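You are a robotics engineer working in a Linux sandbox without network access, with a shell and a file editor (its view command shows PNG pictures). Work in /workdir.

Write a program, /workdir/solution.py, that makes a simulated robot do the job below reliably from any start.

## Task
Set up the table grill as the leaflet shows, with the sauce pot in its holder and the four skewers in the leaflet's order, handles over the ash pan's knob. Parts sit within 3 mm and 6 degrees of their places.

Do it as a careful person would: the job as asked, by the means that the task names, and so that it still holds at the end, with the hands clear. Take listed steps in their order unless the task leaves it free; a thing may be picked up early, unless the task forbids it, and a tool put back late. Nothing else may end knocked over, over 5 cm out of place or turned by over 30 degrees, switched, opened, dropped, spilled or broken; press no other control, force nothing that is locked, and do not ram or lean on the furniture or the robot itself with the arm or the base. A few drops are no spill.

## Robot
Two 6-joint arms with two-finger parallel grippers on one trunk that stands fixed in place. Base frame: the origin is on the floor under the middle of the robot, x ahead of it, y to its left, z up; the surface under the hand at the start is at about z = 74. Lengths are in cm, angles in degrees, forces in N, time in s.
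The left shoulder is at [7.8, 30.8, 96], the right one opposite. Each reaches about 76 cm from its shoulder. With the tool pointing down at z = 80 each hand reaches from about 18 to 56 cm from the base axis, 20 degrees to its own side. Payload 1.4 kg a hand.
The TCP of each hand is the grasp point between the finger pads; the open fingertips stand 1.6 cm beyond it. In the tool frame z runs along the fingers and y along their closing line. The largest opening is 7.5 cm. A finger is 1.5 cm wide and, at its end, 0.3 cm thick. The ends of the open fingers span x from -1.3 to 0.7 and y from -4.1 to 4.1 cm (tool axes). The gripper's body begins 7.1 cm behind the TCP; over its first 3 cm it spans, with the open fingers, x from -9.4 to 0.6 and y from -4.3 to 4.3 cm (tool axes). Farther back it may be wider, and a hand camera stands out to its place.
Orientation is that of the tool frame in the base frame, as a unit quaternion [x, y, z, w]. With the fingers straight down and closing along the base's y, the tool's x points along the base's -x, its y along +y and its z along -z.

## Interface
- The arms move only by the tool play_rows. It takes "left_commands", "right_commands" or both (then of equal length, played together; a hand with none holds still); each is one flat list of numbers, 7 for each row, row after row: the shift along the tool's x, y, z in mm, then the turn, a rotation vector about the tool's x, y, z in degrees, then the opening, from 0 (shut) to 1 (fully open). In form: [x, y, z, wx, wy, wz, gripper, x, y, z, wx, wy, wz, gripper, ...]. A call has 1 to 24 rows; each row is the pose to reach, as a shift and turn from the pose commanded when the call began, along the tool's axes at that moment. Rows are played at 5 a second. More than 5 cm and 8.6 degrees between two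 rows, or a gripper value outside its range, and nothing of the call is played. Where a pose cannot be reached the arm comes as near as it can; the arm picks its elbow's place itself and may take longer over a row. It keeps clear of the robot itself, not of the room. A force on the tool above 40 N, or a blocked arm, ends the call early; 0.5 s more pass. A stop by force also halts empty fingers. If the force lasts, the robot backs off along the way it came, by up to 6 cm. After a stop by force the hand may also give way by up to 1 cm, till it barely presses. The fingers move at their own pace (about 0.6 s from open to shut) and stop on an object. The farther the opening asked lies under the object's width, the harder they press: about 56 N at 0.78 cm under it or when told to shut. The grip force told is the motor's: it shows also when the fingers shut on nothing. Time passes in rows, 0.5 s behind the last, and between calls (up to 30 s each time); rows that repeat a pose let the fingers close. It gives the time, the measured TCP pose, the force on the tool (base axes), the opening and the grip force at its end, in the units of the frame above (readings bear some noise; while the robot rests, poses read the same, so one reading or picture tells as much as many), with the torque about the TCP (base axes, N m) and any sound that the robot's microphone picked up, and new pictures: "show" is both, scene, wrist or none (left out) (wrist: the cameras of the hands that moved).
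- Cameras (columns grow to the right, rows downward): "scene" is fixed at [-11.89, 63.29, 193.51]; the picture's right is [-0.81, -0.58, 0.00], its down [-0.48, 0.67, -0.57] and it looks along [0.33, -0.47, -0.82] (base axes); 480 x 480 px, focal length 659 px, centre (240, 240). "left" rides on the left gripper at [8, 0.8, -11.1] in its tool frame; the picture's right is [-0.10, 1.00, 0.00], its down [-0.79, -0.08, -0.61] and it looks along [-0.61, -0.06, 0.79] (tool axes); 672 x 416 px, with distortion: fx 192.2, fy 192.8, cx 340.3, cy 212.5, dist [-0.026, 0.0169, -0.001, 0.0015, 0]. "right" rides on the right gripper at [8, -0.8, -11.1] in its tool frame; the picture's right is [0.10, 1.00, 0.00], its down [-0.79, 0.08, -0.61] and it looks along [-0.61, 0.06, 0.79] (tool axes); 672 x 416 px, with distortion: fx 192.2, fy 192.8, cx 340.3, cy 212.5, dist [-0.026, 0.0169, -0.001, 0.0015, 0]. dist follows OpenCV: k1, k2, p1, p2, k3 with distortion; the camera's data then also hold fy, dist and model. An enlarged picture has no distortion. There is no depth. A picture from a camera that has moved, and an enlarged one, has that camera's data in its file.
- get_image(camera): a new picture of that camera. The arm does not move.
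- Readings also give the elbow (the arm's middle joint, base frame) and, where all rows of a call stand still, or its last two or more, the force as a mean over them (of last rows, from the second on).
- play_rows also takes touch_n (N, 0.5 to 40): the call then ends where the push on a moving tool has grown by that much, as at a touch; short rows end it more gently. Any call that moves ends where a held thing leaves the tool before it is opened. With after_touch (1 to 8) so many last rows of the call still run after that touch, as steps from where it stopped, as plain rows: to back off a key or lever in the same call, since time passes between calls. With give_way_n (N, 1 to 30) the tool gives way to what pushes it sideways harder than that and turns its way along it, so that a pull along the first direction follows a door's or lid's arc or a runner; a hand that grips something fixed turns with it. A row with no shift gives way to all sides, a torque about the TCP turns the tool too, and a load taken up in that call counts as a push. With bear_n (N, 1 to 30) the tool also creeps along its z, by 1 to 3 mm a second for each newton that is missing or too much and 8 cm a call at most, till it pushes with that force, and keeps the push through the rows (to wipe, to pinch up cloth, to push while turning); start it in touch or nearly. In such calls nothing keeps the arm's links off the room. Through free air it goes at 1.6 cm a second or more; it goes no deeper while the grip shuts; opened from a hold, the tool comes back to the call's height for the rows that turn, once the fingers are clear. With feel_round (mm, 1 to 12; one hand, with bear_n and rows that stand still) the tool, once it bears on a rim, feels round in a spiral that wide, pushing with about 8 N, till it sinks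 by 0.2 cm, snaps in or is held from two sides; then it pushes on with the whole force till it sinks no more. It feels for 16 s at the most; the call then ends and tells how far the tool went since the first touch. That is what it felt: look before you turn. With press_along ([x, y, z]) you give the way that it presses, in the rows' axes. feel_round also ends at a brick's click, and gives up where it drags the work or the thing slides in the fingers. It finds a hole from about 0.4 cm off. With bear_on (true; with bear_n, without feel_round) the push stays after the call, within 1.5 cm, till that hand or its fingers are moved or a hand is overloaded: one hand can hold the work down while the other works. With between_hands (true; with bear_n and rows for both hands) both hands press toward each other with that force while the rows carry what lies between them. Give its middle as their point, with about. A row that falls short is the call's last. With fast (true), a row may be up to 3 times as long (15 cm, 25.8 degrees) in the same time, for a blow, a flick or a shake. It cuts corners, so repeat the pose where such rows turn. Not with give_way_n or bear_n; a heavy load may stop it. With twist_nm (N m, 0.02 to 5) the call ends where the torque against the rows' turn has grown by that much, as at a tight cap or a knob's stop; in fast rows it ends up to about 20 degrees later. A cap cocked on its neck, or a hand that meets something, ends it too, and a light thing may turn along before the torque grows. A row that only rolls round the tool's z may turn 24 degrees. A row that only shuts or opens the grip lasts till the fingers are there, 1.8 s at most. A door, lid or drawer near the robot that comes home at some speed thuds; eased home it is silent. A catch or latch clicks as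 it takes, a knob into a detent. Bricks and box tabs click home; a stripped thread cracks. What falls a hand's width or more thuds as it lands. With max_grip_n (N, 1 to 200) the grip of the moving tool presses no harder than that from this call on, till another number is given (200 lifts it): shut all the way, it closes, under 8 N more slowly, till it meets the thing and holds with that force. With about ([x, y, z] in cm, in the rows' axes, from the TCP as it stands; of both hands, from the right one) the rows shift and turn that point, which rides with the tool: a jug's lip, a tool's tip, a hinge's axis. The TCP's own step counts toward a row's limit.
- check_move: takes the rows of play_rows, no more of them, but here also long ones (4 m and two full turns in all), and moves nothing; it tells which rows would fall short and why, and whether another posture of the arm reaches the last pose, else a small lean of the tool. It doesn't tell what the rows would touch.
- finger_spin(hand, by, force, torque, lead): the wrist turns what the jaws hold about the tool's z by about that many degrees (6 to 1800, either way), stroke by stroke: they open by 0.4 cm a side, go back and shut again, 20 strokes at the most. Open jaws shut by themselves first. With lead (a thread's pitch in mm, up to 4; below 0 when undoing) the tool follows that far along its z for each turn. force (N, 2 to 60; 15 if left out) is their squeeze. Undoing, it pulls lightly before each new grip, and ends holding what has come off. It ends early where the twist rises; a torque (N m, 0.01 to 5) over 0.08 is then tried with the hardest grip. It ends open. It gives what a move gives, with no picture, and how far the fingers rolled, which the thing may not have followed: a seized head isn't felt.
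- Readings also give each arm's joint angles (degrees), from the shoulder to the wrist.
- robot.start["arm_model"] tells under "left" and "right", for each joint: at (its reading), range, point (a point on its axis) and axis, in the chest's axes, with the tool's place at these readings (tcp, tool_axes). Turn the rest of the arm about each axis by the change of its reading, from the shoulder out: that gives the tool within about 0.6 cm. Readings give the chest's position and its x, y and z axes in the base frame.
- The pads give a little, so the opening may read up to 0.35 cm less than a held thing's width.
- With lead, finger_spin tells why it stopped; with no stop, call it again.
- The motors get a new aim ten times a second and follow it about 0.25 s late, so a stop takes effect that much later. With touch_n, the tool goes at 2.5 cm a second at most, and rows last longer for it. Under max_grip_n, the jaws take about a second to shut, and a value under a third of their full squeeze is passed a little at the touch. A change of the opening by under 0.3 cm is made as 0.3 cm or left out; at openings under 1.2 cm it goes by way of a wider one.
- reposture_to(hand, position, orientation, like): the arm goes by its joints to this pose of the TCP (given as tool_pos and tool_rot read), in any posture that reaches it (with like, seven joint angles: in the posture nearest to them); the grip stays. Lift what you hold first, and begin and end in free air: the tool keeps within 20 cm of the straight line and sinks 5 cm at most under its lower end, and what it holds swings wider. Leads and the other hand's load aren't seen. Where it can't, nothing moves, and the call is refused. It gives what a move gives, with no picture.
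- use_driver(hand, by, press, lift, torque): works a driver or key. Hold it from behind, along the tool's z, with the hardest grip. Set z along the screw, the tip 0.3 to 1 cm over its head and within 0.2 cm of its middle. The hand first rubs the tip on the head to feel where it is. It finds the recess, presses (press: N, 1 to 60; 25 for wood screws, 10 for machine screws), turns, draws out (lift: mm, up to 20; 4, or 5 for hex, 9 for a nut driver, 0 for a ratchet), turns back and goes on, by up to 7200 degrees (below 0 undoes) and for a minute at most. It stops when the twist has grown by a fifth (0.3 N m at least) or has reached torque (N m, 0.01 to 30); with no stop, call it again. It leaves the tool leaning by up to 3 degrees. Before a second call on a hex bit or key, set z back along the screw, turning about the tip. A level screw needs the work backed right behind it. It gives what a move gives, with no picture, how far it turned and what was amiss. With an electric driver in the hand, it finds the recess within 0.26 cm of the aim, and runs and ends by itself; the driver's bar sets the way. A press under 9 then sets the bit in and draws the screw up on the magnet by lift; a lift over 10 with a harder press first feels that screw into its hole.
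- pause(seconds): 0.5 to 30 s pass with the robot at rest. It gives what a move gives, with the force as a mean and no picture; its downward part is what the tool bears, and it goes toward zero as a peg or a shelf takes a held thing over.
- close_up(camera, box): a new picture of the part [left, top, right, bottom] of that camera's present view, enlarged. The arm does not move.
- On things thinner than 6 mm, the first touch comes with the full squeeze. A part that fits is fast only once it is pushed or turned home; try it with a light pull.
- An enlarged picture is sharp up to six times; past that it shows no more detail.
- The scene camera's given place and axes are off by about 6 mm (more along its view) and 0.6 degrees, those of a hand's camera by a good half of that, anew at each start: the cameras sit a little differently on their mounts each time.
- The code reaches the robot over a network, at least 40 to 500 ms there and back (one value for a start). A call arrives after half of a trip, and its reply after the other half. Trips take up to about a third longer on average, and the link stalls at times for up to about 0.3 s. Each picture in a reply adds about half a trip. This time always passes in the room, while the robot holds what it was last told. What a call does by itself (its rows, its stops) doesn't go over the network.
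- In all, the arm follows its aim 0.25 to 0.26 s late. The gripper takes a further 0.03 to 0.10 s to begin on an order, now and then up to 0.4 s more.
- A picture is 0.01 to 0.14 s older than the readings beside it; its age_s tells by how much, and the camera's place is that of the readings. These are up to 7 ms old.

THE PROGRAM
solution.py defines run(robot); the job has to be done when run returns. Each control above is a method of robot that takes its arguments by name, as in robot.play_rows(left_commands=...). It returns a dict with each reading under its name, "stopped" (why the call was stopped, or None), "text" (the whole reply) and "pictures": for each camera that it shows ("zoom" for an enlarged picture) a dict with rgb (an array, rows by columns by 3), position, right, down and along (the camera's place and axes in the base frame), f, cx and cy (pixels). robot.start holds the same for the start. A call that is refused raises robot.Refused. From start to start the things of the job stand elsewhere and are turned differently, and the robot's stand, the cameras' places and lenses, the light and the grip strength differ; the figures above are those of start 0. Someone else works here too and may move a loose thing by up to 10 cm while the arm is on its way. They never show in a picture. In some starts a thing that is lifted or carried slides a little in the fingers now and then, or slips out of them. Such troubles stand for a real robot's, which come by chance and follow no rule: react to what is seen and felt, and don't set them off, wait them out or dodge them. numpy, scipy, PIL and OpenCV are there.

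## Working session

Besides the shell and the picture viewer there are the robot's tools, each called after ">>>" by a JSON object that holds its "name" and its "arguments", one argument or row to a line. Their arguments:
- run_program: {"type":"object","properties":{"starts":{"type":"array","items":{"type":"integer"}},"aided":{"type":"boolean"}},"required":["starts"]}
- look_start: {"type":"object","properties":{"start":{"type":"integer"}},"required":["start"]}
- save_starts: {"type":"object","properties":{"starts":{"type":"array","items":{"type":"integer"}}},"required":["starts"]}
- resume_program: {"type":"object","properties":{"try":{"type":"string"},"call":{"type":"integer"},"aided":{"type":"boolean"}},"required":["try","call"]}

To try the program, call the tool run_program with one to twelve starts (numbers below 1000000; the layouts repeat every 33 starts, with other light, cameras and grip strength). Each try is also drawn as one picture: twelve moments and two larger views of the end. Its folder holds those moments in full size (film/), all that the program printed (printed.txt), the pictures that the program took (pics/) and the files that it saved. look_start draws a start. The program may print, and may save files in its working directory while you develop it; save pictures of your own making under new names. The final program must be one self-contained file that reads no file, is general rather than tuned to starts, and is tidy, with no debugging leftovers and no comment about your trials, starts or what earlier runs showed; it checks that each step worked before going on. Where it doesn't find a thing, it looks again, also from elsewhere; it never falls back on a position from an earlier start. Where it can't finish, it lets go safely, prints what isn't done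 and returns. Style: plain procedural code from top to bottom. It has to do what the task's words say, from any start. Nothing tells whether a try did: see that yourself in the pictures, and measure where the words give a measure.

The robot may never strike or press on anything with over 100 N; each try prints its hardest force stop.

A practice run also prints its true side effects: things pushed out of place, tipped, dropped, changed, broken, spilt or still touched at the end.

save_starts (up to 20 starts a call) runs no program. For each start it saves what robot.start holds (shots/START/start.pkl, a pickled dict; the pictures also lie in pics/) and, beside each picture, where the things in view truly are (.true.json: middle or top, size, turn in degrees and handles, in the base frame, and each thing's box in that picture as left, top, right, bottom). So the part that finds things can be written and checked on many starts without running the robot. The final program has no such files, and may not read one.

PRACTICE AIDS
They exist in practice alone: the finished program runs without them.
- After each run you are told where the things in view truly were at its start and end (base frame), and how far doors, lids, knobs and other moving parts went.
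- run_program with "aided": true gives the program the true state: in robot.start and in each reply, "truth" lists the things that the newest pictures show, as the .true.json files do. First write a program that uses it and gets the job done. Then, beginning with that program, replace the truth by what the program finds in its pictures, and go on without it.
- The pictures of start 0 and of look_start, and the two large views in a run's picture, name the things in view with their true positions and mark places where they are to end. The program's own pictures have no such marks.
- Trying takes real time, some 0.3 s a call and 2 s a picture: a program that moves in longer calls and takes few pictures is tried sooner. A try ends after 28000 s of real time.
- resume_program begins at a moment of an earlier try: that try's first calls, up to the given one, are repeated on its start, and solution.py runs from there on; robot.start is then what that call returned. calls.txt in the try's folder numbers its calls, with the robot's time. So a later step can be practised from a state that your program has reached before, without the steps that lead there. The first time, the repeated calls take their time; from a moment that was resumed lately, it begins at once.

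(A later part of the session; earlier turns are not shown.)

```bash
cd /workdir; cat src/d_fit.py src/e_arm.py src/f_see.py
```

```text
# ---------------------------------------------------------------- fitting shapes to the edges in pictures

def given_pose(shot):
    u, _, v = np.linalg.svd(np.c_[shot["right"], shot["down"], shot["along"]])
    return pose(u @ v, shot["position"])


def prepare(shot, mount):
    """A picture without distortion, with its lens, its camera's pose on the tool and a pyramid for edge search."""
    rgb, f, cx, cy = shot["rgb"], shot["f"], shot["cx"] - 0.5, shot["cy"] - 0.5
    if "dist" in shot:
        lens, f = np.array([[f, 0, cx], [0, shot["fy"], cy], [0, 0, 1]]), 1.1 * f
        ideal = np.array([[f, 0, cx], [0, f, cy], [0, 0, 1]])
        grid = cv2.initUndistortRectifyMap(lens, np.array(shot["dist"]), None, ideal, rgb.shape[1::-1], cv2.CV_32FC1)
        rgb = cv2.remap(rgb, *grid, cv2.INTER_LINEAR, borderMode=cv2.BORDER_REPLICATE)
    tone = rgb.astype(np.float32)
    return {"rgb": rgb, "f": f, "centre": np.array([cx, cy]), "mount": mount, "size": np.array(rgb.shape[1::-1]),
            "tones": [cv2.GaussianBlur(tone, (0, 0), s) for s in (0.8, 1.6, 3.2)]}


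def project(picture, seen):
    """Pixels of points given in the camera's axes."""
    return picture["f"] * seen[..., :2] / np.maximum(seen[..., 2:], 0.5) + picture["centre"]


def in_frame(picture, seen, border=3):
    pixels = project(picture, seen)
    return (seen[..., 2] > 1.5) & np.all((pixels > border) & (pixels < picture["size"] - 1 - border), -1)


def sample(image, pixels):
    grid = pixels.reshape(-1, pixels.shape[-2], 2).astype(np.float32)
    parts = [cv2.remap(image, grid[i:i + 30000], None, cv2.INTER_LINEAR, borderMode=cv2.BORDER_REPLICATE)
             for i in range(0, len(grid), 30000)]
    return np.concatenate(parts).reshape(pixels.shape[:-1] + image.shape[2:])


def hidden(eye, points, blockers, slack=0.08):
    """Which points are hidden from the eye by one of the (shape, pose) pairs."""
    result = np.zeros(len(points), bool)
    rays = points - eye
    lengths = np.linalg.norm(rays, axis=1)
    for shape, T in blockers:
        middle = carry(T, shape["middle"]) - eye
        reach = np.clip(rays @ middle / lengths ** 2, 0, 1)
        near = np.flatnonzero(~result & (np.linalg.norm(rays * reach[:, None] - middle, axis=1) < shape["radius"]))
        if len(near):
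            planes = shape["planes"].astype(np.float32)
            start = planes[:, :3] @ carry(inv(T), eye).astype(np.float32) + planes[:, 3] + 0.01
            rate = (rays[near] @ T[:3, :3]).astype(np.float32) @ planes[:, :3].T
            rate[np.abs(rate) < 1e-6] = 1e-6
            t = -start / rate
            enter = np.maximum.reduceat(np.where(rate < 0, t, 0), shape["starts"], 1)
            leave = np.minimum.reduceat(np.where(rate > 0, t, 1), shape["starts"], 1)
            result[near] = np.any(enter < np.minimum(leave, 1 - slack / lengths[near, None]), 1)
    return result


def edges_in_view(picture, camera, shape, T, blockers):
    """Indices of the shape's edge points that the picture should show."""
    eye = carry(inv(T), camera[:3, 3])
    rays = unit(eye - shape["points"])
    a, b = np.sum(rays * shape["n1"], 1), np.sum(rays * shape["n2"], 1)
    shown = (a * b < 0) | (shape["sharp"] & (a > 0) & (b > 0))
    shown &= np.abs(np.sum(rays * shape["runs"], 1)) < 0.985
    index = np.flatnonzero(shown & in_frame(picture, carry(inv(camera) @ T, shape["points"])))
    return index[~hidden(camera[:3, 3], carry(T, shape["points"][index]), [(shape, T)] + list(blockers))]


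def edge_lines(picture, V, shape, index):
    """Pixel, direction and length in the picture of each edge point; V is the shape's pose in the camera."""
    seen = carry(V, shape["points"][index])
    pixels = project(picture, seen)
    runs = (project(picture, seen + 0.01 * shape["runs"][index] @ V[:3, :3].T) - pixels) * 100
    return seen, pixels, unit(runs), np.linalg.norm(runs, axis=1) * shape["lengths"][index]


def edge_strength(image, pixels, runs, offsets, stride):
    """The step in colour across each pixel's run at these offsets, and the brightness there."""
    across = runs[:, ::-1] * [1, -1]
    steps = np.r_[offsets[0] - stride, offsets, offsets[-1] + stride]
    line = pixels[:, None] + across[:, None] * steps[:, None]
    a, b, c = (sample(image, line + runs[:, None] * k * stride) for k in (-1.5, 0, 1.5))
    mean = (a + b + c) / 3
    strength = np.linalg.norm(mean[:, 2:] - mean[:, :-2], axis=2)
    strength = np.maximum(strength - 0.7 * np.linalg.norm(c - a, axis=2)[:, 1:-1], 0)
    return strength, mean[:, 1:-1].mean(2) + 25


def find_edges(picture, pixels, runs, spread):
    """For each pixel the offset across its run to the likeliest edge, and how much that edge counts."""
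    level = 0 if spread < 3.5 else 1 if spread < 9 else 2
    stride = 2.0 ** level
    offsets = np.arange(-np.ceil(2.5 * spread / stride) - 1, np.ceil(2.5 * spread / stride) + 2) * stride
    g, light = edge_strength(picture["tones"][level], pixels, runs, offsets, stride)
    before, here, after = g[:, :-2], g[:, 1:-1], g[:, 2:]
    exact = offsets[1:-1] + stride * np.clip(0.5 * (after - before) / np.maximum(2 * here - before - after, 1e-6), -1, 1)
    worth = (here >= before) * (here > after) * here ** 2 / (here ** 2 + (0.1 * light[:, 1:-1]) ** 2)
    worth *= np.exp(-0.5 * (exact / spread) ** 2)
    best = worth.argmax(1)
    rows = np.arange(len(best))
    return exact[rows, best], worth[rows, best]


def fit(poses, ties, sightings, spreads):
    """Move the named poses so that the shapes' edges meet the pictures' edges.

    ties: (a, b, pose of b in a, its six uncertainties); a is None for the base frame.
    sightings: (picture, name of the tool that took it, name of a thing, its shape, (shape, name) pairs that may hide it).
    spreads: how far to search in each round, in cm at the thing.
    Returns the poses, and for each thing the share of its edges that are matched and their length in pixels.
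    """
    poses, names = dict(poses), list(poses)
    slot = {name: slice(6 * i, 6 * i + 6) for i, name in enumerate(names)}
    shown = {}
    for turn, spread in enumerate(spreads):
        H, g = np.eye(6 * len(names)) * 1e-6, np.zeros(6 * len(names))
        matched = {}
        for a, b, T, sigma in ties:
            now = poses[b] if a is None else inv(poses[a]) @ poses[b]
            J = np.zeros((6, len(g)))
            J[:, slot[b]] = np.eye(6)
            if a is not None:
                back = inv(now)
                J[:3, slot[a]] = -np.c_[back[:3, :3], np.radians(np.cross(back[:3, 3], back[:3, :3].T).T)]
                J[3:, slot[a]] = -np.c_[np.zeros((3, 3)), back[:3, :3]]
            J /= np.array(sigma)[:, None]
            H += J.T @ J
            g += J.T @ (to_six(inv(now) @ T) / sigma)
        for k, (picture, eye, name, shape, cover) in enumerate(sightings):
            camera = poses[eye] @ picture["mount"]
            if turn % 4 == 0:
                shown[k] = edges_in_view(picture, camera, shape, poses[name], [(s, poses[n]) for s, n in cover])
            if len(shown[k]) < 5:
                continue
            V = inv(camera) @ poses[name]
            seen, pixels, runs, lengths = edge_lines(picture, V, shape, shown[k])
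            scale = picture["f"] / np.maximum(seen[:, 2], 2.0)
            reach = float(np.clip(spread * np.median(scale), 1.0, 24.0))
            offset, worth = find_edges(picture, pixels, runs, reach)
            across = runs[:, ::-1] * [1, -1]
            pull = np.c_[across, -np.sum(across * seen[:, :2], 1) / np.maximum(seen[:, 2], 2.0)] * scale[:, None]
            own, back = pull @ V[:3, :3], -pull @ picture["mount"][:3, :3].T
            J = np.c_[own, np.radians(np.cross(shape["points"][shown[k]], own)),
                      back, np.radians(np.cross(carry(picture["mount"], seen), back))]
            weight = worth * np.minimum(lengths, 8) / 25 / (0.3 + 0.25 * reach) ** 2
            both = np.r_[slot[name], slot[eye]]
            H[np.ix_(both, both)] += J.T @ (J * weight[:, None])
            g[both] += J.T @ (weight * offset)
            matched[name] = matched.get(name, 0) + np.array([worth @ lengths, lengths.sum()])
        step = np.linalg.solve(H, g)
        for name in names:
            poses[name] = poses[name] @ from_six(step[slot[name]])
    return poses, {name: (m[0] / m[1], m[1]) for name, m in matched.items()}


def edge_maps(picture, level):
    """For eight directions of an edge, how much of such an edge lies at or near each pixel."""
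    if ("maps", level) not in picture:
        tone, stride = picture["tones"][level], 2 ** level
        gx, gy = (cv2.Sobel(tone, cv2.CV_32F, a, b)[::stride, ::stride] * stride / 4 for a, b in ((1, 0), (0, 1)))
        light = tone[::stride, ::stride].mean(2) + 25
        maps = []
        for angle in np.arange(8) * np.pi / 8:
            c, s = np.float32(np.cos(angle)), np.float32(np.sin(angle))
            g = np.maximum(np.linalg.norm(gy * c - gx * s, axis=2) - np.linalg.norm(gx * c + gy * s, axis=2), 0) / light
            g = g ** 2 / (g ** 2 + 0.15 ** 2)
            maps.append(g - 0.5 * cv2.GaussianBlur(g, (0, 0), 4))
        picture["maps", level] = np.pad(maps, ((0, 0), (1, 1), (1, 1)))
    return picture["maps", level]


def edge_scores(picture, level, seen, runs):
    """The edge maps' values under points in the camera's axes, which run in the given directions."""
    maps = edge_maps(picture, level)
    pixels = project(picture, seen)
    along = runs[..., :2] * seen[..., 2:] - seen[..., :2] * runs[..., 2:]
    bins = np.rint(np.arctan2(along[..., 1], along[..., 0]) * 8 / np.pi).astype(int) % 8
    cells = np.clip(np.rint(pixels / 2 ** level + 1), 0, np.array(maps.shape[:0:-1]) - 1).astype(int)
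    return maps[bins, cells[..., 1], cells[..., 0]]


# Mean and spread of brightness, red over green and green over blue (logarithms), against the table's wood.
COLOURS = {"red": (-0.9, 0.65, -0.05, 0.55, 0.22, 0.12), "steel": (0.0, -0.19, -0.21, 0.45, 0.07, 0.08),
           "brown": (-0.85, 0.14, -0.08, 0.4, 0.07, 0.07), "black": (-1.0, -0.06, -0.13, 0.35, 0.07, 0.08),
           "blue": (-1.0, -0.5, -0.6, 0.4, 0.25, 0.17), "handle": (-0.38, 0.32, 0.06, 0.3, 0.08, 0.08),
           "yellow": (-0.05, 0.05, 0.7, 0.4, 0.12, 0.28), "cream": (0.25, -0.13, -0.12, 0.3, 0.07, 0.08),
           "green": (-0.8, -0.48, 0.38, 0.55, 0.18, 0.22), "paper": (0.05, -0.09, -0.16, 0.3, 0.06, 0.06),
           "wood": (-0.15, 0.0, 0.0, 0.35, 0.045, 0.055)}


def tints(rgb):
    return np.log(rgb + 8) @ np.array([[1 / 3, 1, 0], [1 / 3, -1, 1], [1 / 3, 0, -1]], np.float32)


def likeness(tint, colour):
    model = np.array(COLOURS[colour], np.float32)
    return np.exp(-0.5 * np.sum(((tint - model[:3]) / model[3:]) ** 2, -1))


def colour_maps(picture, wood):
    """For each colour, how surely each pixel has it, at half the picture's size and with a blank border."""
    if "colours" not in picture:
        tint = tints(picture["tones"][0][::2, ::2]) - wood
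        like = np.array([likeness(tint, colour) for colour in COLOURS])
        sure = like / (like + like[-1] + 0.03)
        sure[-1] = like[-1] / (like[-1] + 0.1)
        picture["colours"] = np.pad(sure, ((0, 0), (1, 1), (1, 1)))
    return picture["colours"]


def colour_scores(picture, maps, seen, colours):
    cells = np.clip(project(picture, seen) / 2 + 1.5, 0, np.array(maps.shape[:0:-1]) - 1).astype(int)
    return maps[colours, cells[..., 1], cells[..., 0]]
# ---------------------------------------------------------------- the arm's kinematics

LOW = np.array([-90.0, -60, 20, -88, 2, -118])
HIGH = np.array([110.0, 118, 175, 88, 178, 118])
DOWN = spin(1, 180)


def arm_frames(hand, q):
    """The frames of the six joints and of the tool, for joint angles q."""
    s = SIDE[hand]
    steps = [shift(6, 30 * s, 96) @ spin(2, -s * q[0]), shift(2, 0, 0) @ spin(1, q[1]), shift(0, 0, 26.4) @ spin(1, q[2] - 90),
             shift(24.5, 0, 6) @ spin(1, q[3] - 90), shift(0, 0, -7.4) @ spin(0, s * (q[4] - 90)), spin(2, s * q[5]),
             shift(-4.4, 0, -16.63) @ DOWN]
    frames = [steps[0]]
    for step in steps[1:]:
        frames.append(frames[-1] @ step)
    return frames


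def joints_for(hand, T):
    """Joint angles for one or many tool poses; the elbow comes out straight where the arm is too short."""
    s, fore = SIDE[hand], np.hypot(24.5, 6)
    R = T[..., :3, :3] @ DOWN[:3, :3]
    wrist = T[..., :3, 3] + R @ [4.4, 0, 16.63] - [6, 30 * s, 96]
    heading = np.arctan2(wrist[..., 1], wrist[..., 0])
    c, n = np.cos(heading)[..., None], np.sin(heading)[..., None]
    ahead, aside = c * R[..., 0, :] + n * R[..., 1, :], c * R[..., 1, :] - n * R[..., 0, :]
    pitch = np.arctan2(ahead[..., 2], R[..., 2, 2])
    x, z = np.hypot(wrist[..., 0], wrist[..., 1]) - 2 + 7.4 * np.sin(pitch), wrist[..., 2] + 7.4 * np.cos(pitch)
    bend = (x * x + z * z - 26.4 ** 2 - fore ** 2) / (2 * 26.4 * fore)
    bend = np.arccos(np.clip(bend, -1, 0.997))
    shoulder = np.arctan2(x, z) - np.arctan2(fore * np.sin(bend), 26.4 + fore * np.cos(bend))
    elbow = bend + np.arctan2(6, 24.5)
    return np.degrees(np.stack([-s * heading, shoulder, elbow, pitch - shoulder - elbow + np.pi,
                                np.pi / 2 + s * np.arcsin(np.clip(-aside[..., 2], -1, 1)),
                                s * np.arctan2(aside[..., 0], aside[..., 1])], -1))


def joint_room(q):
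    """Degrees left to the nearest joint limit; those of an elbow that is nearly straight count less."""
    return np.minimum((q - LOW) * [1, 1, 0.45, 1, 1, 1], HIGH - q).min(-1)


def tool_at(hand, q):
    return arm_frames(hand, q)[-1]


def aimed(hand, p, tilt=0.0, roll=0.0):
    """The tool at p, leaning away from its shoulder by tilt and rolled about its fingers."""
    heading = np.degrees(np.arctan2(p[1] - 30 * SIDE[hand], p[0] - 6))
    return shift(*p) @ spin(2, heading) @ spin(1, -tilt) @ spin(2, roll) @ DOWN


# The tool truly lies off its readings. job.error[hand] holds what explains that: six joint offsets, a turn of the tool
# and a shift of the base; job.doubt[hand] is their covariance.

ERROR_AT_FIRST = np.array([1.0] * 6 + [2.5] * 3 + [0.3] * 3)
ERROR_PER_MOVE = np.array([0.15] * 6 + [0.15] * 3 + [0.12] * 3)


def read_pose(reply, hand):
    return pose(Rotation.from_quat(reply[hand + "_tool_rot"]).as_matrix(), reply[hand + "_tool_pos"])


def read_joints(reply, hand):
    return np.delete(np.array(reply[hand + "_joint angles"], float), 2)


def corrected(hand, error, q, read):
    return shift(*error[9:]) @ tool_at(hand, q + error[:6]) @ inv(tool_at(hand, q)) @ read @ from_six([0, 0, 0, *error[6:9]])


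def tool_pose(job, hand):
    return corrected(hand, job.error[hand], read_joints(job.reply, hand), read_pose(job.reply, hand))


def joints_to(job, hand, T):
    """The joint readings at which the tool truly has these poses."""
    error = job.error[hand]
    return joints_for(hand, shift(*-error[9:]) @ T @ inv(from_six([0, 0, 0, *error[6:9]]))) - error[:6]


def learn_error(job, view):
< truncated lines 298-309 >
...arries a thing: None for the table, another thing or a hand; job.place[name] is its pose on that.
# A view holds the pictures that a hand took from one pose, with the pose that the tool is thought to have had.

def where(job, name):
    carrier = job.on[name]
    if carrier is None:
        return job.place[name]
    return (tool_pose(job, carrier) if carrier in SIDE else where(job, carrier)) @ job.place[name]


def put(job, name, carrier, place):
    job.on[name], job.place[name] = carrier, place


def with_load(job, name):
    """A thing and all that it carries."""
    return [name] + [n for other in job.on if job.on[other] == name for n in with_load(job, other)]


def blockers_of(job, view, leave=()):
    return [(view["cover"], view["tool"])] + [(SHAPES[n], where(job, n)) for n in job.place if n not in leave and n not in job.lost]


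def slack_of(job, name):
    """How far a thing may lie from where it is thought to be: along, then about, its own axes or those of its hand."""
    if job.on[name] in SIDE:
        return (0.1, 0.03, 0.1, 0.3, 0.7, 0.3)
    if name in FOODS:
        return (0.3, 0.5, 0.05, 0.3, 0.2, 2) if job.on[name] else (0.5, 0.5, 0.2, 2, 2, 3)
    if name in RAILS or job.on[name]:
        return (0.2, 0.2, 0.1, 0.3, 0.3, 1)
    return (0.5, 0.5, 0.02, 0.05, 0.05, 0.05 if name == "pot" else 2)


def match(job, views, names, spreads, start=None, slack=None):
    """Fit the views' tools and the named things to the pictures; start and slack give other first guesses and ties."""
    poses = {name: where(job, name) for name in job.place}
    poses.update({k: view["tool"] for k, view in enumerate(views)})
    hands = {view["hand"]: k for k, view in enumerate(views)}
    poses.update({name: poses[hands[hand]] @ job.place[name] for name, hand in job.on.items() if hand in hands})
    ties = [(None, k, view["guess"], view["slack"]) for k, view in enumerate(views)]
    for name, carrier in job.on.items():
        sigma = (slack or {}).get(name, slack_of(job, name))
        if carrier in hands:
            ties.append((name, hands[carrier], inv(job.place[name]), sigma))
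        else:
            ties.append((None, name, poses[name], sigma) if carrier in SIDE else (carrier, name, job.place[name], sigma))
    sightings = [(picture, k, name, SHAPES[name], [(view["cover"], k)] + [(SHAPES[n], n) for n in job.place if n != name and n not in job.lost])
                 for k, view in enumerate(views) for picture in view["pictures"] for name in names]
    return fit({**poses, **(start or {})}, ties, sightings, spreads)


def adopt(job, views, poses, names):
    hands = {view["hand"]: k for k, view in enumerate(views)}
    for k, view in enumerate(views):
        view["tool"] = poses[k]
    for name in names:
        carrier = hands.get(job.on[name], job.on[name])
        if carrier not in SIDE:
            job.place[name] = poses[name] if carrier is None else inv(poses[carrier]) @ poses[name]


def specks_of(name, count, halo=0):
    """Points spread through the coloured parts of a thing, others on the wood around it, and their colours' numbers."""
    rng, shape = np.random.default_rng(0), SHAPES[name]
    handles = [("handle", rod(x, 3.3, 0.79, -14.5, -7.53, 1)) for x in SLOTS * 6] if name == "skewer rest" and halo else []
    parts = [(list(COLOURS).index(colour), solid.reshape(-1, 3)) for colour, solid in shape["parts"] + handles if colour in COLOURS]
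    parts = parts or [(list(COLOURS).index("brown"), solid.reshape(-1, 3)) for _, solid in shape["parts"]]
    areas = np.array([np.prod(np.sort(np.ptp(corners, axis=0))[1:]) for _, corners in parts])
    chosen = [parts[k] for k in np.searchsorted(np.cumsum(areas), (np.arange(count) + 0.5) / count * areas.sum())]
    points = [rng.dirichlet(np.full(len(corners), 1.5 / len(corners))) @ corners for _, corners in chosen]
    for angle in np.arange(halo) * 2 * np.pi / max(halo, 1):
        way = np.array([np.cos(angle), np.sin(angle), 0])
        points.append(shape["middle"] * [1, 1, 0] + way / np.abs(way / (np.ptp(shape["corners"], axis=0) / 2 + 3)).max())
    return np.array(points), np.array([colour for colour, _ in chosen] + [len(COLOURS) - 1] * halo)


def colour_share(job, views, name, T):
    """How much of the thing's visible surface has the right colour, for the worst of its main colours."""
    if name in RAILS:
        return 0.5
    points, colours = specks_of(name, 150)
    points, total, count = carry(T, points), np.zeros(len(COLOURS)), np.full(len(COLOURS), 2.0)
    for view in views:
        camera = view["tool"] @ view["pictures"][0]["mount"]
        clear = ~hidden(camera[:3, 3], points, blockers_of(job, view, [name]))
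        seen = carry(inv(camera), points)
        for picture in view["pictures"]:
            shown = clear & in_frame(picture, seen)
            scores = colour_scores(picture, colour_maps(picture, job.wood[view["hand"]]), seen[shown], colours[shown])
            total += np.bincount(colours[shown], scores, len(COLOURS))
            count += np.bincount(colours[shown], None, len(COLOURS))
    return (total / count)[np.bincount(colours, None, len(COLOURS)) > 36].min()


def in_camera(camera, poses, points, directions=False):
    V = (inv(camera) @ poses).astype(np.float32)
    return points.astype(np.float32) @ V[:, :3, :3].transpose(0, 2, 1) + (0 if directions else V[:, None, :3, 3])


def flats(xs, ys, yaws, z=TABLE):
    """All poses with these places and turns."""
    x, y, yaw = (a.ravel() for a in np.meshgrid(xs, ys, np.radians(yaws), indexing="ij"))
    T = np.tile(shift(0, 0, z), (len(x), 1, 1))
    T[:, 0, 0], T[:, 0, 1], T[:, 1, 0], T[:, 1, 1], T[:, 0, 3], T[:, 1, 3] = np.cos(yaw), -np.sin(yaw), np.sin(yaw), np.cos(yaw), x, y
    return T


def best_apart(poses, scores, count, distance, angle):
    """The numbers of the best poses, leaving out those that are close to a better one."""
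    chosen, scores = [], scores.copy()
    for _ in range(min(count, len(poses))):
        chosen.append(scores.argmax())
        T = poses[chosen[-1]]
        alike = np.einsum("nij,ij->n", poses[:, :3, :3], T[:3, :3]) > 1 + 2 * np.cos(np.radians(angle))
        scores[alike & (np.linalg.norm(poses[:, :3, 3] - T[:3, 3], axis=1) < distance)] = -np.inf
    return chosen


def colour_votes(job, views, name, poses, count, halo=0):
    """For each pose of a thing, how well the pictures' colours agree where nothing known is in the way."""
    points, colours = specks_of(name, count, halo)
    votes = np.zeros(len(poses))
    for view in views:
        for picture in view["pictures"]:
            camera = view["tool"] @ picture["mount"]
            maps = colour_maps(picture, job.wood[view["hand"]])
            if ("open", name) not in picture:
                u, v = np.meshgrid(np.linspace(0, picture["size"][0], 84), np.linspace(0, picture["size"][1], 52))
                rays = np.c_[(np.c_[u.ravel(), v.ravel()] - picture["centre"]) / picture["f"], np.ones(u.size)] @ camera[:3, :3].T
                far = (camera[2, 3] - TABLE - 5) / np.maximum(-rays[:, 2], 0.2)
                shut = hidden(camera[:3, 3], camera[:3, 3] + rays * far[:, None], blockers_of(job, view, with_load(job, name)))
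                picture["open", name] = np.pad(cv2.resize(1 - shut.reshape(u.shape).astype(np.float32), np.array(maps.shape[:0:-1]) - 2), 1)
            maps = (maps - 0.2) * picture["open", name]
            for i in range(0, len(poses), 20000):
                votes[i:i + 20000] += colour_scores(picture, maps, in_camera(camera, poses[i:i + 20000], points), colours).mean(1)
    return votes


def edge_votes(job, views, name, poses, level):
    """For poses of a thing that lie close together, how well its edges meet those of the pictures."""
    shape, votes = SHAPES[name], np.zeros(len(poses))
    for view in views:
        camera = view["tool"] @ view["pictures"][0]["mount"]
        blockers = blockers_of(job, view, [name])
        shown = [edges_in_view(picture, camera, shape, poses[len(poses) // 2], blockers) for picture in view["pictures"]]
        stride = 1 + sum(map(len, shown)) // 150
        for picture, index in zip(view["pictures"], shown):
            index = index[::stride]
            seen, runs = in_camera(camera, poses, shape["points"][index]), in_camera(camera, poses, shape["runs"][index], True)
            votes += (edge_scores(picture, level, seen, runs) - 0.08) @ shape["lengths"][index] * stride / shape["outline"]
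    return votes


def nudged(T, reach, turn, count=7):
    """Poses round T that are shifted along the table and turned about the upright."""
    steps = np.linspace(-1, 1, count)
    return shift(*T[:3, 3]) @ flats(steps * reach, steps * reach, steps * turn, 0) @ pose(T[:3, :3])


def candidates(job, views, name, seeds, depths=(0,)):
    """The likeliest poses of a thing near the seeds; depths are shifts along the line of sight to try as well."""
    others = relief(standing(job, [name, *job.lost]))
    seeds = seeds[np.mean(under(others, in_camera(np.eye(4), seeds, specks_of(name, 16)[0])) > TABLE + 0.1, 1) < 0.15]
    votes = colour_votes(job, views, name, seeds, 16, 8)
    seeds = seeds[np.argsort(-votes)[:4000]]
    eye = (views[0]["tool"] @ views[0]["pictures"][0]["mount"])[:3, 3]
    found = []
    for seed in seeds[best_apart(seeds, colour_votes(job, views, name, seeds, 100, 40), 12, 3.0, 25)]:
        tried = []
        for depth in depths:
            T = shift(*unit(seed[:3, 3] - eye) * depth) @ seed
            for reach, turn, level in ((2.4, 12, 2), (0.8, 4, 1)):
                poses = nudged(T, reach, turn)
                votes = 2 * edge_votes(job, views, name, poses, level) + colour_votes(job, views, name, poses, 60)
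                T = poses[votes.argmax()]
            tried.append((votes.max(), T, pose(T[:3, :3], [*T[:2, 3], seed[2, 3]])))
        found.append(max(tried, key=lambda trial: trial[0]))
    votes, poses, resting = map(np.array, zip(*found))
    return [(poses[k], resting[k]) for k in best_apart(poses, votes, 3, 1.0, 8)]


def locate(job, views, name, guesses, carrier=None):
    """The guess that fits best, as its mark and the fitted poses; None if the pictures bear out none of them.

    Each guess is a pose that the pictures suggest and the nearest pose in which the thing could rest.
    """
    best, known = None, (dict(job.on), dict(job.place))
    for T, resting in guesses:
        put(job, name, carrier, resting if carrier is None else inv(where(job, carrier)) @ resting)
        start = {n: T @ inv(resting) @ where(job, n) for n in with_load(job, name)}
        poses, shares = match(job, views, [name], (0.8, 0.8, 0.6, 0.5, 0.4, 0.3, 0.2, 0.2), start)
        share, length = shares.get(name, (0, 0))
        colour = colour_share(job, [{**view, "tool": poses[k]} for k, view in enumerate(views)], name, poses[name])
        TRACE('  locate', name, 'share %.2f colour %.2f length %d' % (share, colour, length), poses[name][:3, 3], '%.0f' % yaw_of(poses[name]))
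        mark = share + 0.5 * colour + 0.15 * np.log(share * length / SHAPES[name]["outline"] / 10 + 1e-6)
        if share > 0.5 and colour > 0.25 and length > 100 and (best is None or mark > best[0]):
            best = mark, poses
    job.on, job.place = known
    return best


def steadied(views):
    return [{**view, "guess": view["tool"], "slack": (0.2, 0.2, 0.2, 0.5, 0.5, 0.5)} for view in views]


def table_seeds(name, near=None):
    """Poses in which a thing may stand or lie on the table, anywhere or near a known place."""
    xs, ys = np.arange(20, 90, 1.5), np.arange(-84, 50, 1.5)
    if near is not None:
        xs, ys = xs[np.abs(xs - near[0, 3]) < 16], ys[np.abs(ys - near[1, 3]) < 16]
    if name == "leaflet":
        return flats(np.arange(54, 100, 2.0), np.arange(-70, 40, 2.0), np.arange(-135, -44, 9))
    yaws = [0] if name == "pot" else np.arange(0, 180 if name in ("grate", "rail stand") else 360, 15)
    return flats(xs, ys, yaws, TABLE + (1.4 if name in FOODS else 0))


def anchor(job, views):
    """Correct the hands' first views by the grill; it tells how each camera stands to the table and to the other one."""
    found = []
    for view in views:
        guesses = candidates(job, [view], "grill", table_seeds("grill"), (-6, -3, 0, 3, 6))
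        guesses += [(T @ spin(2, 180), resting @ spin(2, 180)) for T, resting in guesses[:1]]
        found.append((locate(job, [view], "grill", guesses) or (0, None), view))
    (_, best), _ = max(found, key=lambda pair: pair[0][0])
    good = []
    for (mark, poses), view in found:
        if mark > 0.8:
            same = min((best["grill"] @ spin(2, a) for a in (0, 180)), key=lambda T: gap(T, poses["grill"])[1])
            if np.all(np.array(gap(same, poses["grill"])) < (12, 15)):
                put(job, "grill", None, best["grill"])
                view["tool"] = same @ inv(poses["grill"]) @ poses[0]
                good.append(view)
    return good


def improve(job, views, spreads=(0.5, 0.4, 0.3, 0.2)):
    names = [name for name in job.place if name not in job.lost]
    adopt(job, views, match(job, views, names, spreads)[0], names)


def enter(job, views, name, near=None):
    """Search the views for a thing, in its rack first if it has one, and enter it among the known things."""
    rack, found = "rail stand" if name in RAILS else "skewer rest" if name in FOODS else None, None
    if rack in job.place:
        seats = [shift(0, y, 0.4) for y in (-2.2, 2.2)] if name in RAILS else [spin(2, a) @ shift(x, 0, 3.3) for x in SLOTS for a in (0, 180)]
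        taken = [job.place[n][:3, 3] for n in job.on if job.on[n] == rack and n != name]
        seats = where(job, rack) @ np.array([T for T in seats if all(np.linalg.norm(T[:3, 3] - p) > 2 for p in taken)])
        seats = seats[np.argsort(-colour_votes(job, views, name, seats, 100))[:2]]
        found = locate(job, steadied(views), name, zip(seats, seats), rack)
    if found is None and name not in RAILS:
        rack, found = None, locate(job, steadied(views), name, candidates(job, views, name, table_seeds(name, near)))
    if found is not None:
        put(job, name, rack, found[1][name] if rack is None else inv(found[1][rack]) @ found[1][name])
        job.lost.discard(name)
        improve(job, views)
    return found is not None


def learn_wood(job, view):
    """The table's colour as this hand's camera shows it."""
    points, found = flats(np.arange(34, 64, 1.0), np.arange(-60, 20, 1.0), [0])[:, :3, 3], []
    for picture in view["pictures"]:
        seen = carry(inv(view["tool"] @ picture["mount"]), points)
        pixels = project(picture, seen[in_frame(picture, seen)])
        found += list(tints(sample(picture["tones"][0], pixels[None]))[0]) if len(pixels) else []
    found = np.array(found)
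    middle = np.median(found, 0)
    for width in (2.0, 1.5, 1.0, 1.0):
        middle = np.median(found[np.all(np.abs(found - middle) < width * np.array([0.3, 0.05, 0.05]), 1)], 0)
    job.wood[view["hand"]] = middle
```

```bash
cd /workdir; tail -n 12 src/e_arm.py; head -5 src/f_see.py; cat src/g_plan.py
```

```text
def learn_error(job, view):
    hand, q = view["hand"], view["joints"]
    moved = np.abs(q - job.last_seen_at.get(hand, q)).max()
    P = job.doubt[hand] + np.diag(ERROR_PER_MOVE ** 2) * (0.3 + min(moved / 20, 3))
    for _ in range(2):
        now = corrected(hand, job.error[hand], q, view["read"])
        J = np.array([to_six(inv(now) @ corrected(hand, job.error[hand] + 0.01 * d, q, view["read"])) / 0.01 for d in np.eye(12)]).T
        gain = P @ J.T @ np.linalg.inv(J @ P @ J.T + np.eye(6) * 0.02 ** 2)
        job.error[hand] = job.error[hand] + gain @ to_six(inv(now) @ view["tool"])
    job.doubt[hand], job.last_seen_at[hand] = P - gain @ J @ P, q
# ---------------------------------------------------------------- what is known of the things, and how views improve it
#
# job.on[name] is what carries a thing: None for the table, another thing or a hand; job.place[name] is its pose on that.
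# A view holds the pictures that a hand took from one pose, with the pose that the tool is thought to have had.

# ---------------------------------------------------------------- the relief of the table, and grasps

CELL, CORNER, CELLS = 0.4, np.array([0.0, -104.0]), (280, 470)


def relief(placed, margin=0.0):
    """The height of these (name, pose) pairs over each cell of the table, widened by a margin."""
    heights = np.full(CELLS, TABLE, np.float32)
    solids = [carry(T, solid.reshape(-1, 3)) for name, T in placed for solid in SHAPES[name]["bulk"]]
    for corners in sorted(solids, key=lambda corners: corners[:, 2].max()):
        outline = cv2.convexHull(np.rint((corners[:, :2] - CORNER)[:, ::-1] / CELL * 16).astype(np.int32))
        cv2.fillConvexPoly(heights, outline, float(corners[:, 2].max()), shift=4)
    size = 2 * int(round(margin / CELL)) + 1
    return cv2.dilate(heights, cv2.getStructuringElement(cv2.MORPH_ELLIPSE, (size, size)))


def under(grid, points):
    cells = np.clip((points[..., :2] - CORNER.astype(np.float32)) / CELL + 0.5, 0, np.array(CELLS, np.float32) - 1).astype(int)
    return grid[cells[..., 0], cells[..., 1]]


def spread_out(poses, points):
    """The points as each of many poses carries them."""
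    return in_camera(np.eye(4), poses, points)


def standing(job, leave=()):
    """The (name, pose) pairs of all things that no hand holds."""
    gone = [n for name in job.on if name in leave or job.on[name] in SIDE for n in with_load(job, name)]
    return [(name, where(job, name)) for name in job.place if name not in gone]


def wire(solids, step):
    """Points along the edges of solids."""
    points = []
    for low, high in solids:
        for a, b in [*zip(low, high), *zip(low, np.roll(low, 1, 0)), *zip(high, np.roll(high, 1, 0))]:
            points += list(np.linspace(a, b, int(np.linalg.norm(b - a) / step) + 2))
    points = np.array(points)
    return points[np.unique(np.rint(points / (0.6 * step)), axis=0, return_index=True)[1]]


BODY = wire(hand_solids(7.5)[-2:-1] + CAMERA_SOLIDS + [rod(-4.4, 0, 3.2, -14, -9.3, sides=8)], 2.0)
SKIN = {name: wire(shape["bulk"], 2.0) for name, shape in SHAPES.items()}


def finger_points(opening):
    solids = np.array(finger_solids(opening))
    return np.vstack([solids[[0, 6], 0].reshape(-1, 3), solids[:, 1].reshape(-1, 3), solids[[4, 5, 10, 11]].mean(1).reshape(-1, 3)])


def pinch(point, heading, tilt, lean=0.0):
    """A tool whose fingers close across the heading and lean toward it by tilt."""
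    return shift(*point) @ spin(2, heading) @ spin(0, lean) @ spin(1, -tilt) @ DOWN


def grasps_for(name):
    """Each grasp is the tool's pose on the thing, the thing's width there, the opening before it, and a cost."""
    tilts = (-12, 0, 12, 24, 35, 44)
    if name == "ash pan":
        grasps = [(pinch((0, -1.5, 2.5), h, t), 3.6, 5.4, abs(t) / 25) for h in (0, 180) for t in tilts[:-1]]
    elif name == "grate":
        grasps = [(pinch((0, 0, 2.4), h, t), 0.72, 2.8, abs(t) / 35) for h in (0, 180) for t in tilts]
        grasps += [(pinch((0, 0, 2.4), h, t), 3.8, 5.6, 0.8 + abs(t) / 35) for h in (-90, 90) for t in tilts]
    elif name in RAILS:
        grasps = [(pinch((x, 0, 5.0), h, t), 0.3, 2.2, abs(x) / 4 + abs(t) / 30) for x in (-4.8, 0, 4.8) for h in (0, 180) for t in tilts]
    elif name == "pot":
        grasps = [(pinch((0, 0, 3.4), h, t), 4.9, 6.8, t / 30) for h in range(0, 360, 30) for t in (0, 15, 30, 42)]
    elif name == "grill":
        spots = [((x, y, 7.9), h, abs(x) / 12) for x in (-6, 0, 6) for y in (-6.31, 6.31) for h in (0, 180)]
        spots += [((x, 0, 7.9), h, 1.0) for x in (-10.81, 10.81) for h in (-90, 90)]
        grasps = [(pinch(p, h, t), 0.37, 2.8, cost + t / 30) for p, h, cost in spots for t in (0, 18, 36)]
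    else:
        grasps = [(pinch((0, y, 0.5), h, t, lean), 1.58, 3.1, (-9.4 - y) / 4 + abs(t) / 35 + abs(lean) / 25 + (h < 0) / 3)
                  for y in (-9.4, -12.4) for h in (-90, 90) for t in tilts for lean in (-20, 0, 20)]
    return [dict(zip(("pose", "width", "opening", "cost"), grasp)) for grasp in grasps]


GRASPS = {name: grasps_for(name) for name in ("grill", "ash pan", "grate", "pot", *RAILS, *FOODS)}


def reach_cost(job, hand, tools, rise=7.0):
    """The cost of holding the tool in each of these poses and a little above it; infinite out of reach."""
    room = np.minimum(joint_room(joints_to(job, hand, tools)), joint_room(joints_to(job, hand, shift(0, 0, rise) @ tools)) + 2)
    return np.where(room > 5, (np.maximum(15 - room, 0) / 7) ** 2, np.inf)


def crowding(grids, tools, opening):
    """The cost of what stands close to the open hand in these poses; infinite where the hand would touch it."""
    fingers, body = spread_out(tools, finger_points(opening)), spread_out(tools, BODY)
    tight, wide = ((under(grids[k], fingers) > fingers[..., 2] + 0.15).any(1) | (under(grids[k + 1], body) > body[..., 2] - 0.6 - k).any(1)
                   for k in (0, 1))
    return np.where(tight, np.inf, wide * 1.5)


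def surroundings(placed):
    return [relief(placed, margin) for margin in (0.0, 0.8, 1.6)]


def grasp_costs(job, name, poses, grids=None):
    """The cost of each hand's each grasp on a thing in each of these poses, among what the grids hold."""
    costs = np.zeros((2, len(GRASPS[name]), len(poses)))
    for k, grasp in enumerate(GRASPS[name]):
        tools = poses @ grasp["pose"]
        costs[:, k] = [reach_cost(job, hand, tools) + grasp["cost"] / 2 for hand in SIDE]
        some = np.isfinite(costs[:, k]).any(0)
        if grids is not None and some.any():
            costs[:, k, some] += crowding(grids, tools[some], grasp["opening"])
    return costs


# ---------------------------------------------------------------- where the parts belong, and how they get there

RAIL_SEAT = 6.95
PAN_STOP, PAN_START = 3.8, 13.8


def seats_for(job, name):
    """The poses on the grill in which a part is in its place."""
    if name == "ash pan":
        return [shift(0, -6.5, 1.4)]
    if name == "grate":
        return [shift(0, 0, 4.58) @ spin(2, a) for a in (0, 180)]
    if name == "pot":
        return [shift(16, 0, 5.0) @ spin(2, a) for a in range(0, 360, 30)]
    if name in FOODS:
        return [shift(SLOTS[job.order.index(name)], 0, RAIL_SEAT + 4.63)]
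    taken = [job.place[n][1, 3] for n in RAILS if n != name and job.on.get(n) == "grill"]
    return [shift(0, y, RAIL_SEAT) @ spin(2, a) for y in (-5, 5) if all(abs(y - other) > 5 for other in taken) for a in (0, 180)]


def seat_costs(job, name, grills, seat, grids=None):
    """The cost of each hand's each grasp for bringing a part to a seat, for each of these poses of the grill."""
    if name != "ash pan":
        return grasp_costs(job, name, grills @ seat, grids)
    return np.maximum(*(grasp_costs(job, name, grills @ shift(0, -out, 0.3) @ seat, grids) for out in (PAN_STOP, PAN_START)))


def lifting_costs(job, name):
    return grasp_costs(job, name, where(job, name)[None], surroundings(standing(job, [name])))[..., 0]


def seating_costs(job, name, grill):
    """The costs for each hand, grasp and seat, with the grill in this pose."""
    load = with_load(job, "grill")
    grids = surroundings([(n, grill @ inv(where(job, "grill")) @ T if n in load else T) for n, T in standing(job, [name])])
    return np.concatenate([seat_costs(job, name, grill[None], seat, grids) for seat in seats_for(job, name)], 2)


def cheapest(costs):
    """The least cost, and the hand, the grasp's number and any further index that go with it."""
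    side, *rest = np.unravel_index(costs.argmin(), costs.shape)
    return costs.min(), list(SIDE)[side], *rest


def filled(x0, x1, y0, y1, step=2.0):
    return flats(np.linspace(x0, x1, int((x1 - x0) / step) + 2), np.linspace(y0, y1, int((y1 - y0) / step) + 2), [0], 0)[:, :3, 3]


def footprint(name):
    low, high = SHAPES[name]["corners"].min(0), SHAPES[name]["corners"].max(0)
    if name == "ash pan":
        return np.vstack([filled(-8, 8, -0.3, 12.2), filled(-1.3, 1.3, -3.1, 0)])
    return SKIN[name] if name == "pot" else filled(low[0], high[0], low[1], high[1])


def distances(taken):
    """For each cell the distance to the nearest cell that is taken."""
    return np.minimum(cv2.distanceTransform((~taken).astype(np.uint8), cv2.DIST_L2, 5) * CELL, 50)


def parking(job, name, seating, barred=None):
    """The best way to set a thing down elsewhere on the table, so that it can go to its seat from there."""
    x0, x1, y0, y1 = job.table
    here, others = where(job, name), standing(job, [name])
    spots = flats(np.arange(x0 + 2, min(x1, 66), 2.0), np.arange(y0, y1, 2.0), yaw_of(here) + np.arange(0, 360, 30),
                  TABLE + (1.4 if name in FOODS else 0))
    spots = spots[np.linalg.norm(spots[:, :2, 3] - here[:2, 3], axis=1) < 45]
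    taken = relief(others) > TABLE + 0.1
    points = spread_out(spots, footprint(name))
    room = under(distances(taken if barred is None else taken | barred), points).min(1)
    inside = np.all((points[..., :2] > [x0, y0]) & (points[..., :2] < [x1, y1]), (1, 2))
    extra = np.maximum(3.5 - room, 0) / 2 + np.linalg.norm(spots[:, :2, 3] - here[:2, 3], axis=1) / 25
    index = np.flatnonzero(inside & (room > 1.2))
    index = index[np.argsort(extra[index])[:1500]]
    if not len(index):
        return np.inf, None, None, None
    there = grasp_costs(job, name, spots[index], surroundings(others))
    onward = (there + seating.min(2)[..., None]).min((0, 1))
    cost, hand, grasp, spot = cheapest(lifting_costs(job, name)[..., None] + there + onward + extra[index])
    return cost, hand, GRASPS[name][grasp], spots[index[spot]]


# ---------------------------------------------------------------- where the grill has to stand, and its way there

PARTS = ("ash pan", "grate", *RAILS, "pot", *FOODS)
GRILL_LOW = np.vstack([filled(-11, 11, -6.5, 6.5), [(x, y, 0) for x in (-12.6, 12.6) for y in (-5.6, 5.6)]])
GRILL_HIGH = np.vstack([rod(16, 0, 2.8, 0, 0, sides=10)[0], [(13, 0, 0), (16, 0, 0)]])
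LANE = np.vstack([filled(-8.5, 8.5, -21, -6.5), filled(-4, 4, -25, -21)])
SECOND_GRASP = 5.0


def working_costs(job, grills):
    """How hard the rest of the job is with the grill in each of these poses."""
    total, middle = np.zeros(len(grills)), flat(50, 0, 0)
    grids = surroundings([("grill", middle)])
    for name in PARTS:
        if job.on[name] == "grill":
            continue
        live, lifting, costs = np.isfinite(total), lifting_costs(job, name)[..., None], []
        for seat in seats_for(job, name)[::3 if name == "pot" else 1]:
            held = middle @ (shift(0, -PAN_STOP, 0.3) if name == "ash pan" else np.eye(4)) @ seat
            tight = np.array([crowding(grids, (held @ grasp["pose"])[None], grasp["opening"]) for grasp in GRASPS[name]])
            seating = seat_costs(job, name, grills[live], seat) + tight
            again = np.inf if name in RAILS else SECOND_GRASP + 3 * (name in FOODS)
            costs.append(np.minimum((lifting + seating).min((0, 1)), 1.5 * seating.min((0, 1)) + again))
        costs = np.array(costs)
        total[live] += costs.reshape(-1, 2, live.sum()).min(1).mean(0) if name in RAILS else costs.min(0)
        if not np.isfinite(total).any():
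            break
    return total


def grill_ways(job, loose):
    """The cheapest way for the grill for each choice of loose things to clear away, as (cost, those things, its poses)."""
    here, (x0, x1, _, _) = where(job, "grill"), job.table
    axes = [here[k, 3] + 2.0 * np.arange(min((low - here[k, 3]) // 2, 0), max((high - here[k, 3]) // 2, 0) + 1)
            for k, low, high in ((0, 34, 60), (1, -36, 14))] + [yaw_of(here) + np.arange(0, 360, 10.0)]
    grills = flats(*axes)
    number = np.arange(len(grills)).reshape([len(axis) for axis in axes])
    start = number[np.abs(axes[0] - here[0, 3]).argmin(), np.abs(axes[1] - here[1, 3]).argmin(), 0]
    low, high, lane = (spread_out(grills, points) for points in (GRILL_LOW, GRILL_HIGH, LANE))
    rooms, lanes = {}, {}
    for name in ["fixed"] + loose:
        heights = relief(standing(job, loose + ["grill"]) if name == "fixed" else [(name, where(job, name))])
        clear = distances(heights > TABLE + 0.1)
        room = np.minimum(under(clear, low).min(1), under(distances(heights > TABLE + 3.5), high).min(1))
        if name == "fixed":
            room = np.minimum(room, np.minimum(low[..., 0].min(1) - x0 + 2.5, x1 + 6 - low[..., 0].max(1)))
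        rooms[name] = np.where(room >= min(1.6, max(room[start] - 0.3, 0.1)), room, 0)
        lanes[name] = (under(clear, lane).min(1) > 1.2) | (name == "ash pan") | (job.on["ash pan"] == "grill")
    ends = np.zeros(number.shape, bool)
    ends[np.unravel_index(start, number.shape)[0] % 2::2, np.unravel_index(start, number.shape)[1] % 2::2, ::2] = True
    ends = ends.ravel() & (rooms["fixed"] > 0) & lanes["fixed"]
    work = np.full(len(grills), np.inf)
    work[ends] = working_costs(job, grills[ends])
    steps = []
    for i, j, k in itertools.product((-1, 0, 1), repeat=3):
        a = number[max(-i, 0):len(axes[0]) - max(i, 0), max(-j, 0):len(axes[1]) - max(j, 0)]
        b = np.roll(number, (-i, -j, -k), (0, 1, 2))[max(-i, 0):len(axes[0]) - max(i, 0), max(-j, 0):len(axes[1]) - max(j, 0)]
        steps.append(np.c_[a.ravel(), b.ravel(), np.full(a.size, 0.2 * np.sqrt(i * i + j * j + k * k) + 1e-6)])
    steps = np.vstack(steps)
    a, b = steps[:, 0].astype(int), steps[:, 1].astype(int)
    ways = []
    for cleared in (c for count in range(len(loose) + 1) for c in itertools.combinations(loose, count)):
        kept = [name for name in rooms if name not in cleared]
        room = np.min([rooms[name] for name in kept], 0)
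        tight, free = np.maximum(4 - room, 0), room[b] > 0
        graph = csr_matrix((steps[free, 2] * (1 + tight[b[free]]), (a[free], b[free])), (len(grills),) * 2)
        length, before = dijkstra(graph, indices=start, return_predecessors=True)
        cost = np.where(np.all([lanes[name] for name in kept], 0), work + length + (length > 0) * (5 + tight), np.inf)
        way = [cost.argmin()]
        while np.isfinite(cost.min()) and way[-1] != start:
            way.append(before[way[-1]])
        ways.append((cost.min() + sum(2.5 if name == "pot" else 4 for name in cleared), cleared, grills[way[::-1]]))
    return sorted((way for way in ways if np.isfinite(way[0])), key=lambda way: way[0])


def swept(way):
    """The cells that the grill passes over on its way, with the lane that the ash pan needs at its end."""
    taken = np.zeros(CELLS, np.uint8)
    for points in [*spread_out(way, GRILL_LOW), *spread_out(way, GRILL_HIGH), carry(way[-1], LANE)]:
        cv2.fillConvexPoly(taken, cv2.convexHull(np.rint((points[:, :2] - CORNER)[:, ::-1] / CELL).astype(np.int32)), 1)
    return distances(taken > 0) < 1.2


def grill_plan(job):
    """The grill's way and the moves that clear it, each as (name, hand, grasp, spot); None if there is none."""
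    loose = [name for name in PARTS if job.on[name] is None and name not in job.lost and np.isfinite(lifting_costs(job, name).min())]
    for _, cleared, way in grill_ways(job, loose):
        known, moves = dict(job.place), []
        for name in sorted(cleared, key=lambda name: SHAPES[name]["radius"]):
            seating = np.concatenate([seat_costs(job, name, way[-1:], seat) for seat in seats_for(job, name)], 2)
            cost, hand, grasp, spot = parking(job, name, np.where(np.isfinite(seating), seating, 3 * SECOND_GRASP), swept(way))
            if not np.isfinite(cost):
                break
            moves.append((name, hand, grasp, spot))
            job.place[name] = spot
        job.place = known
        if len(moves) == len(cleared):
            return way, moves
    return None
```

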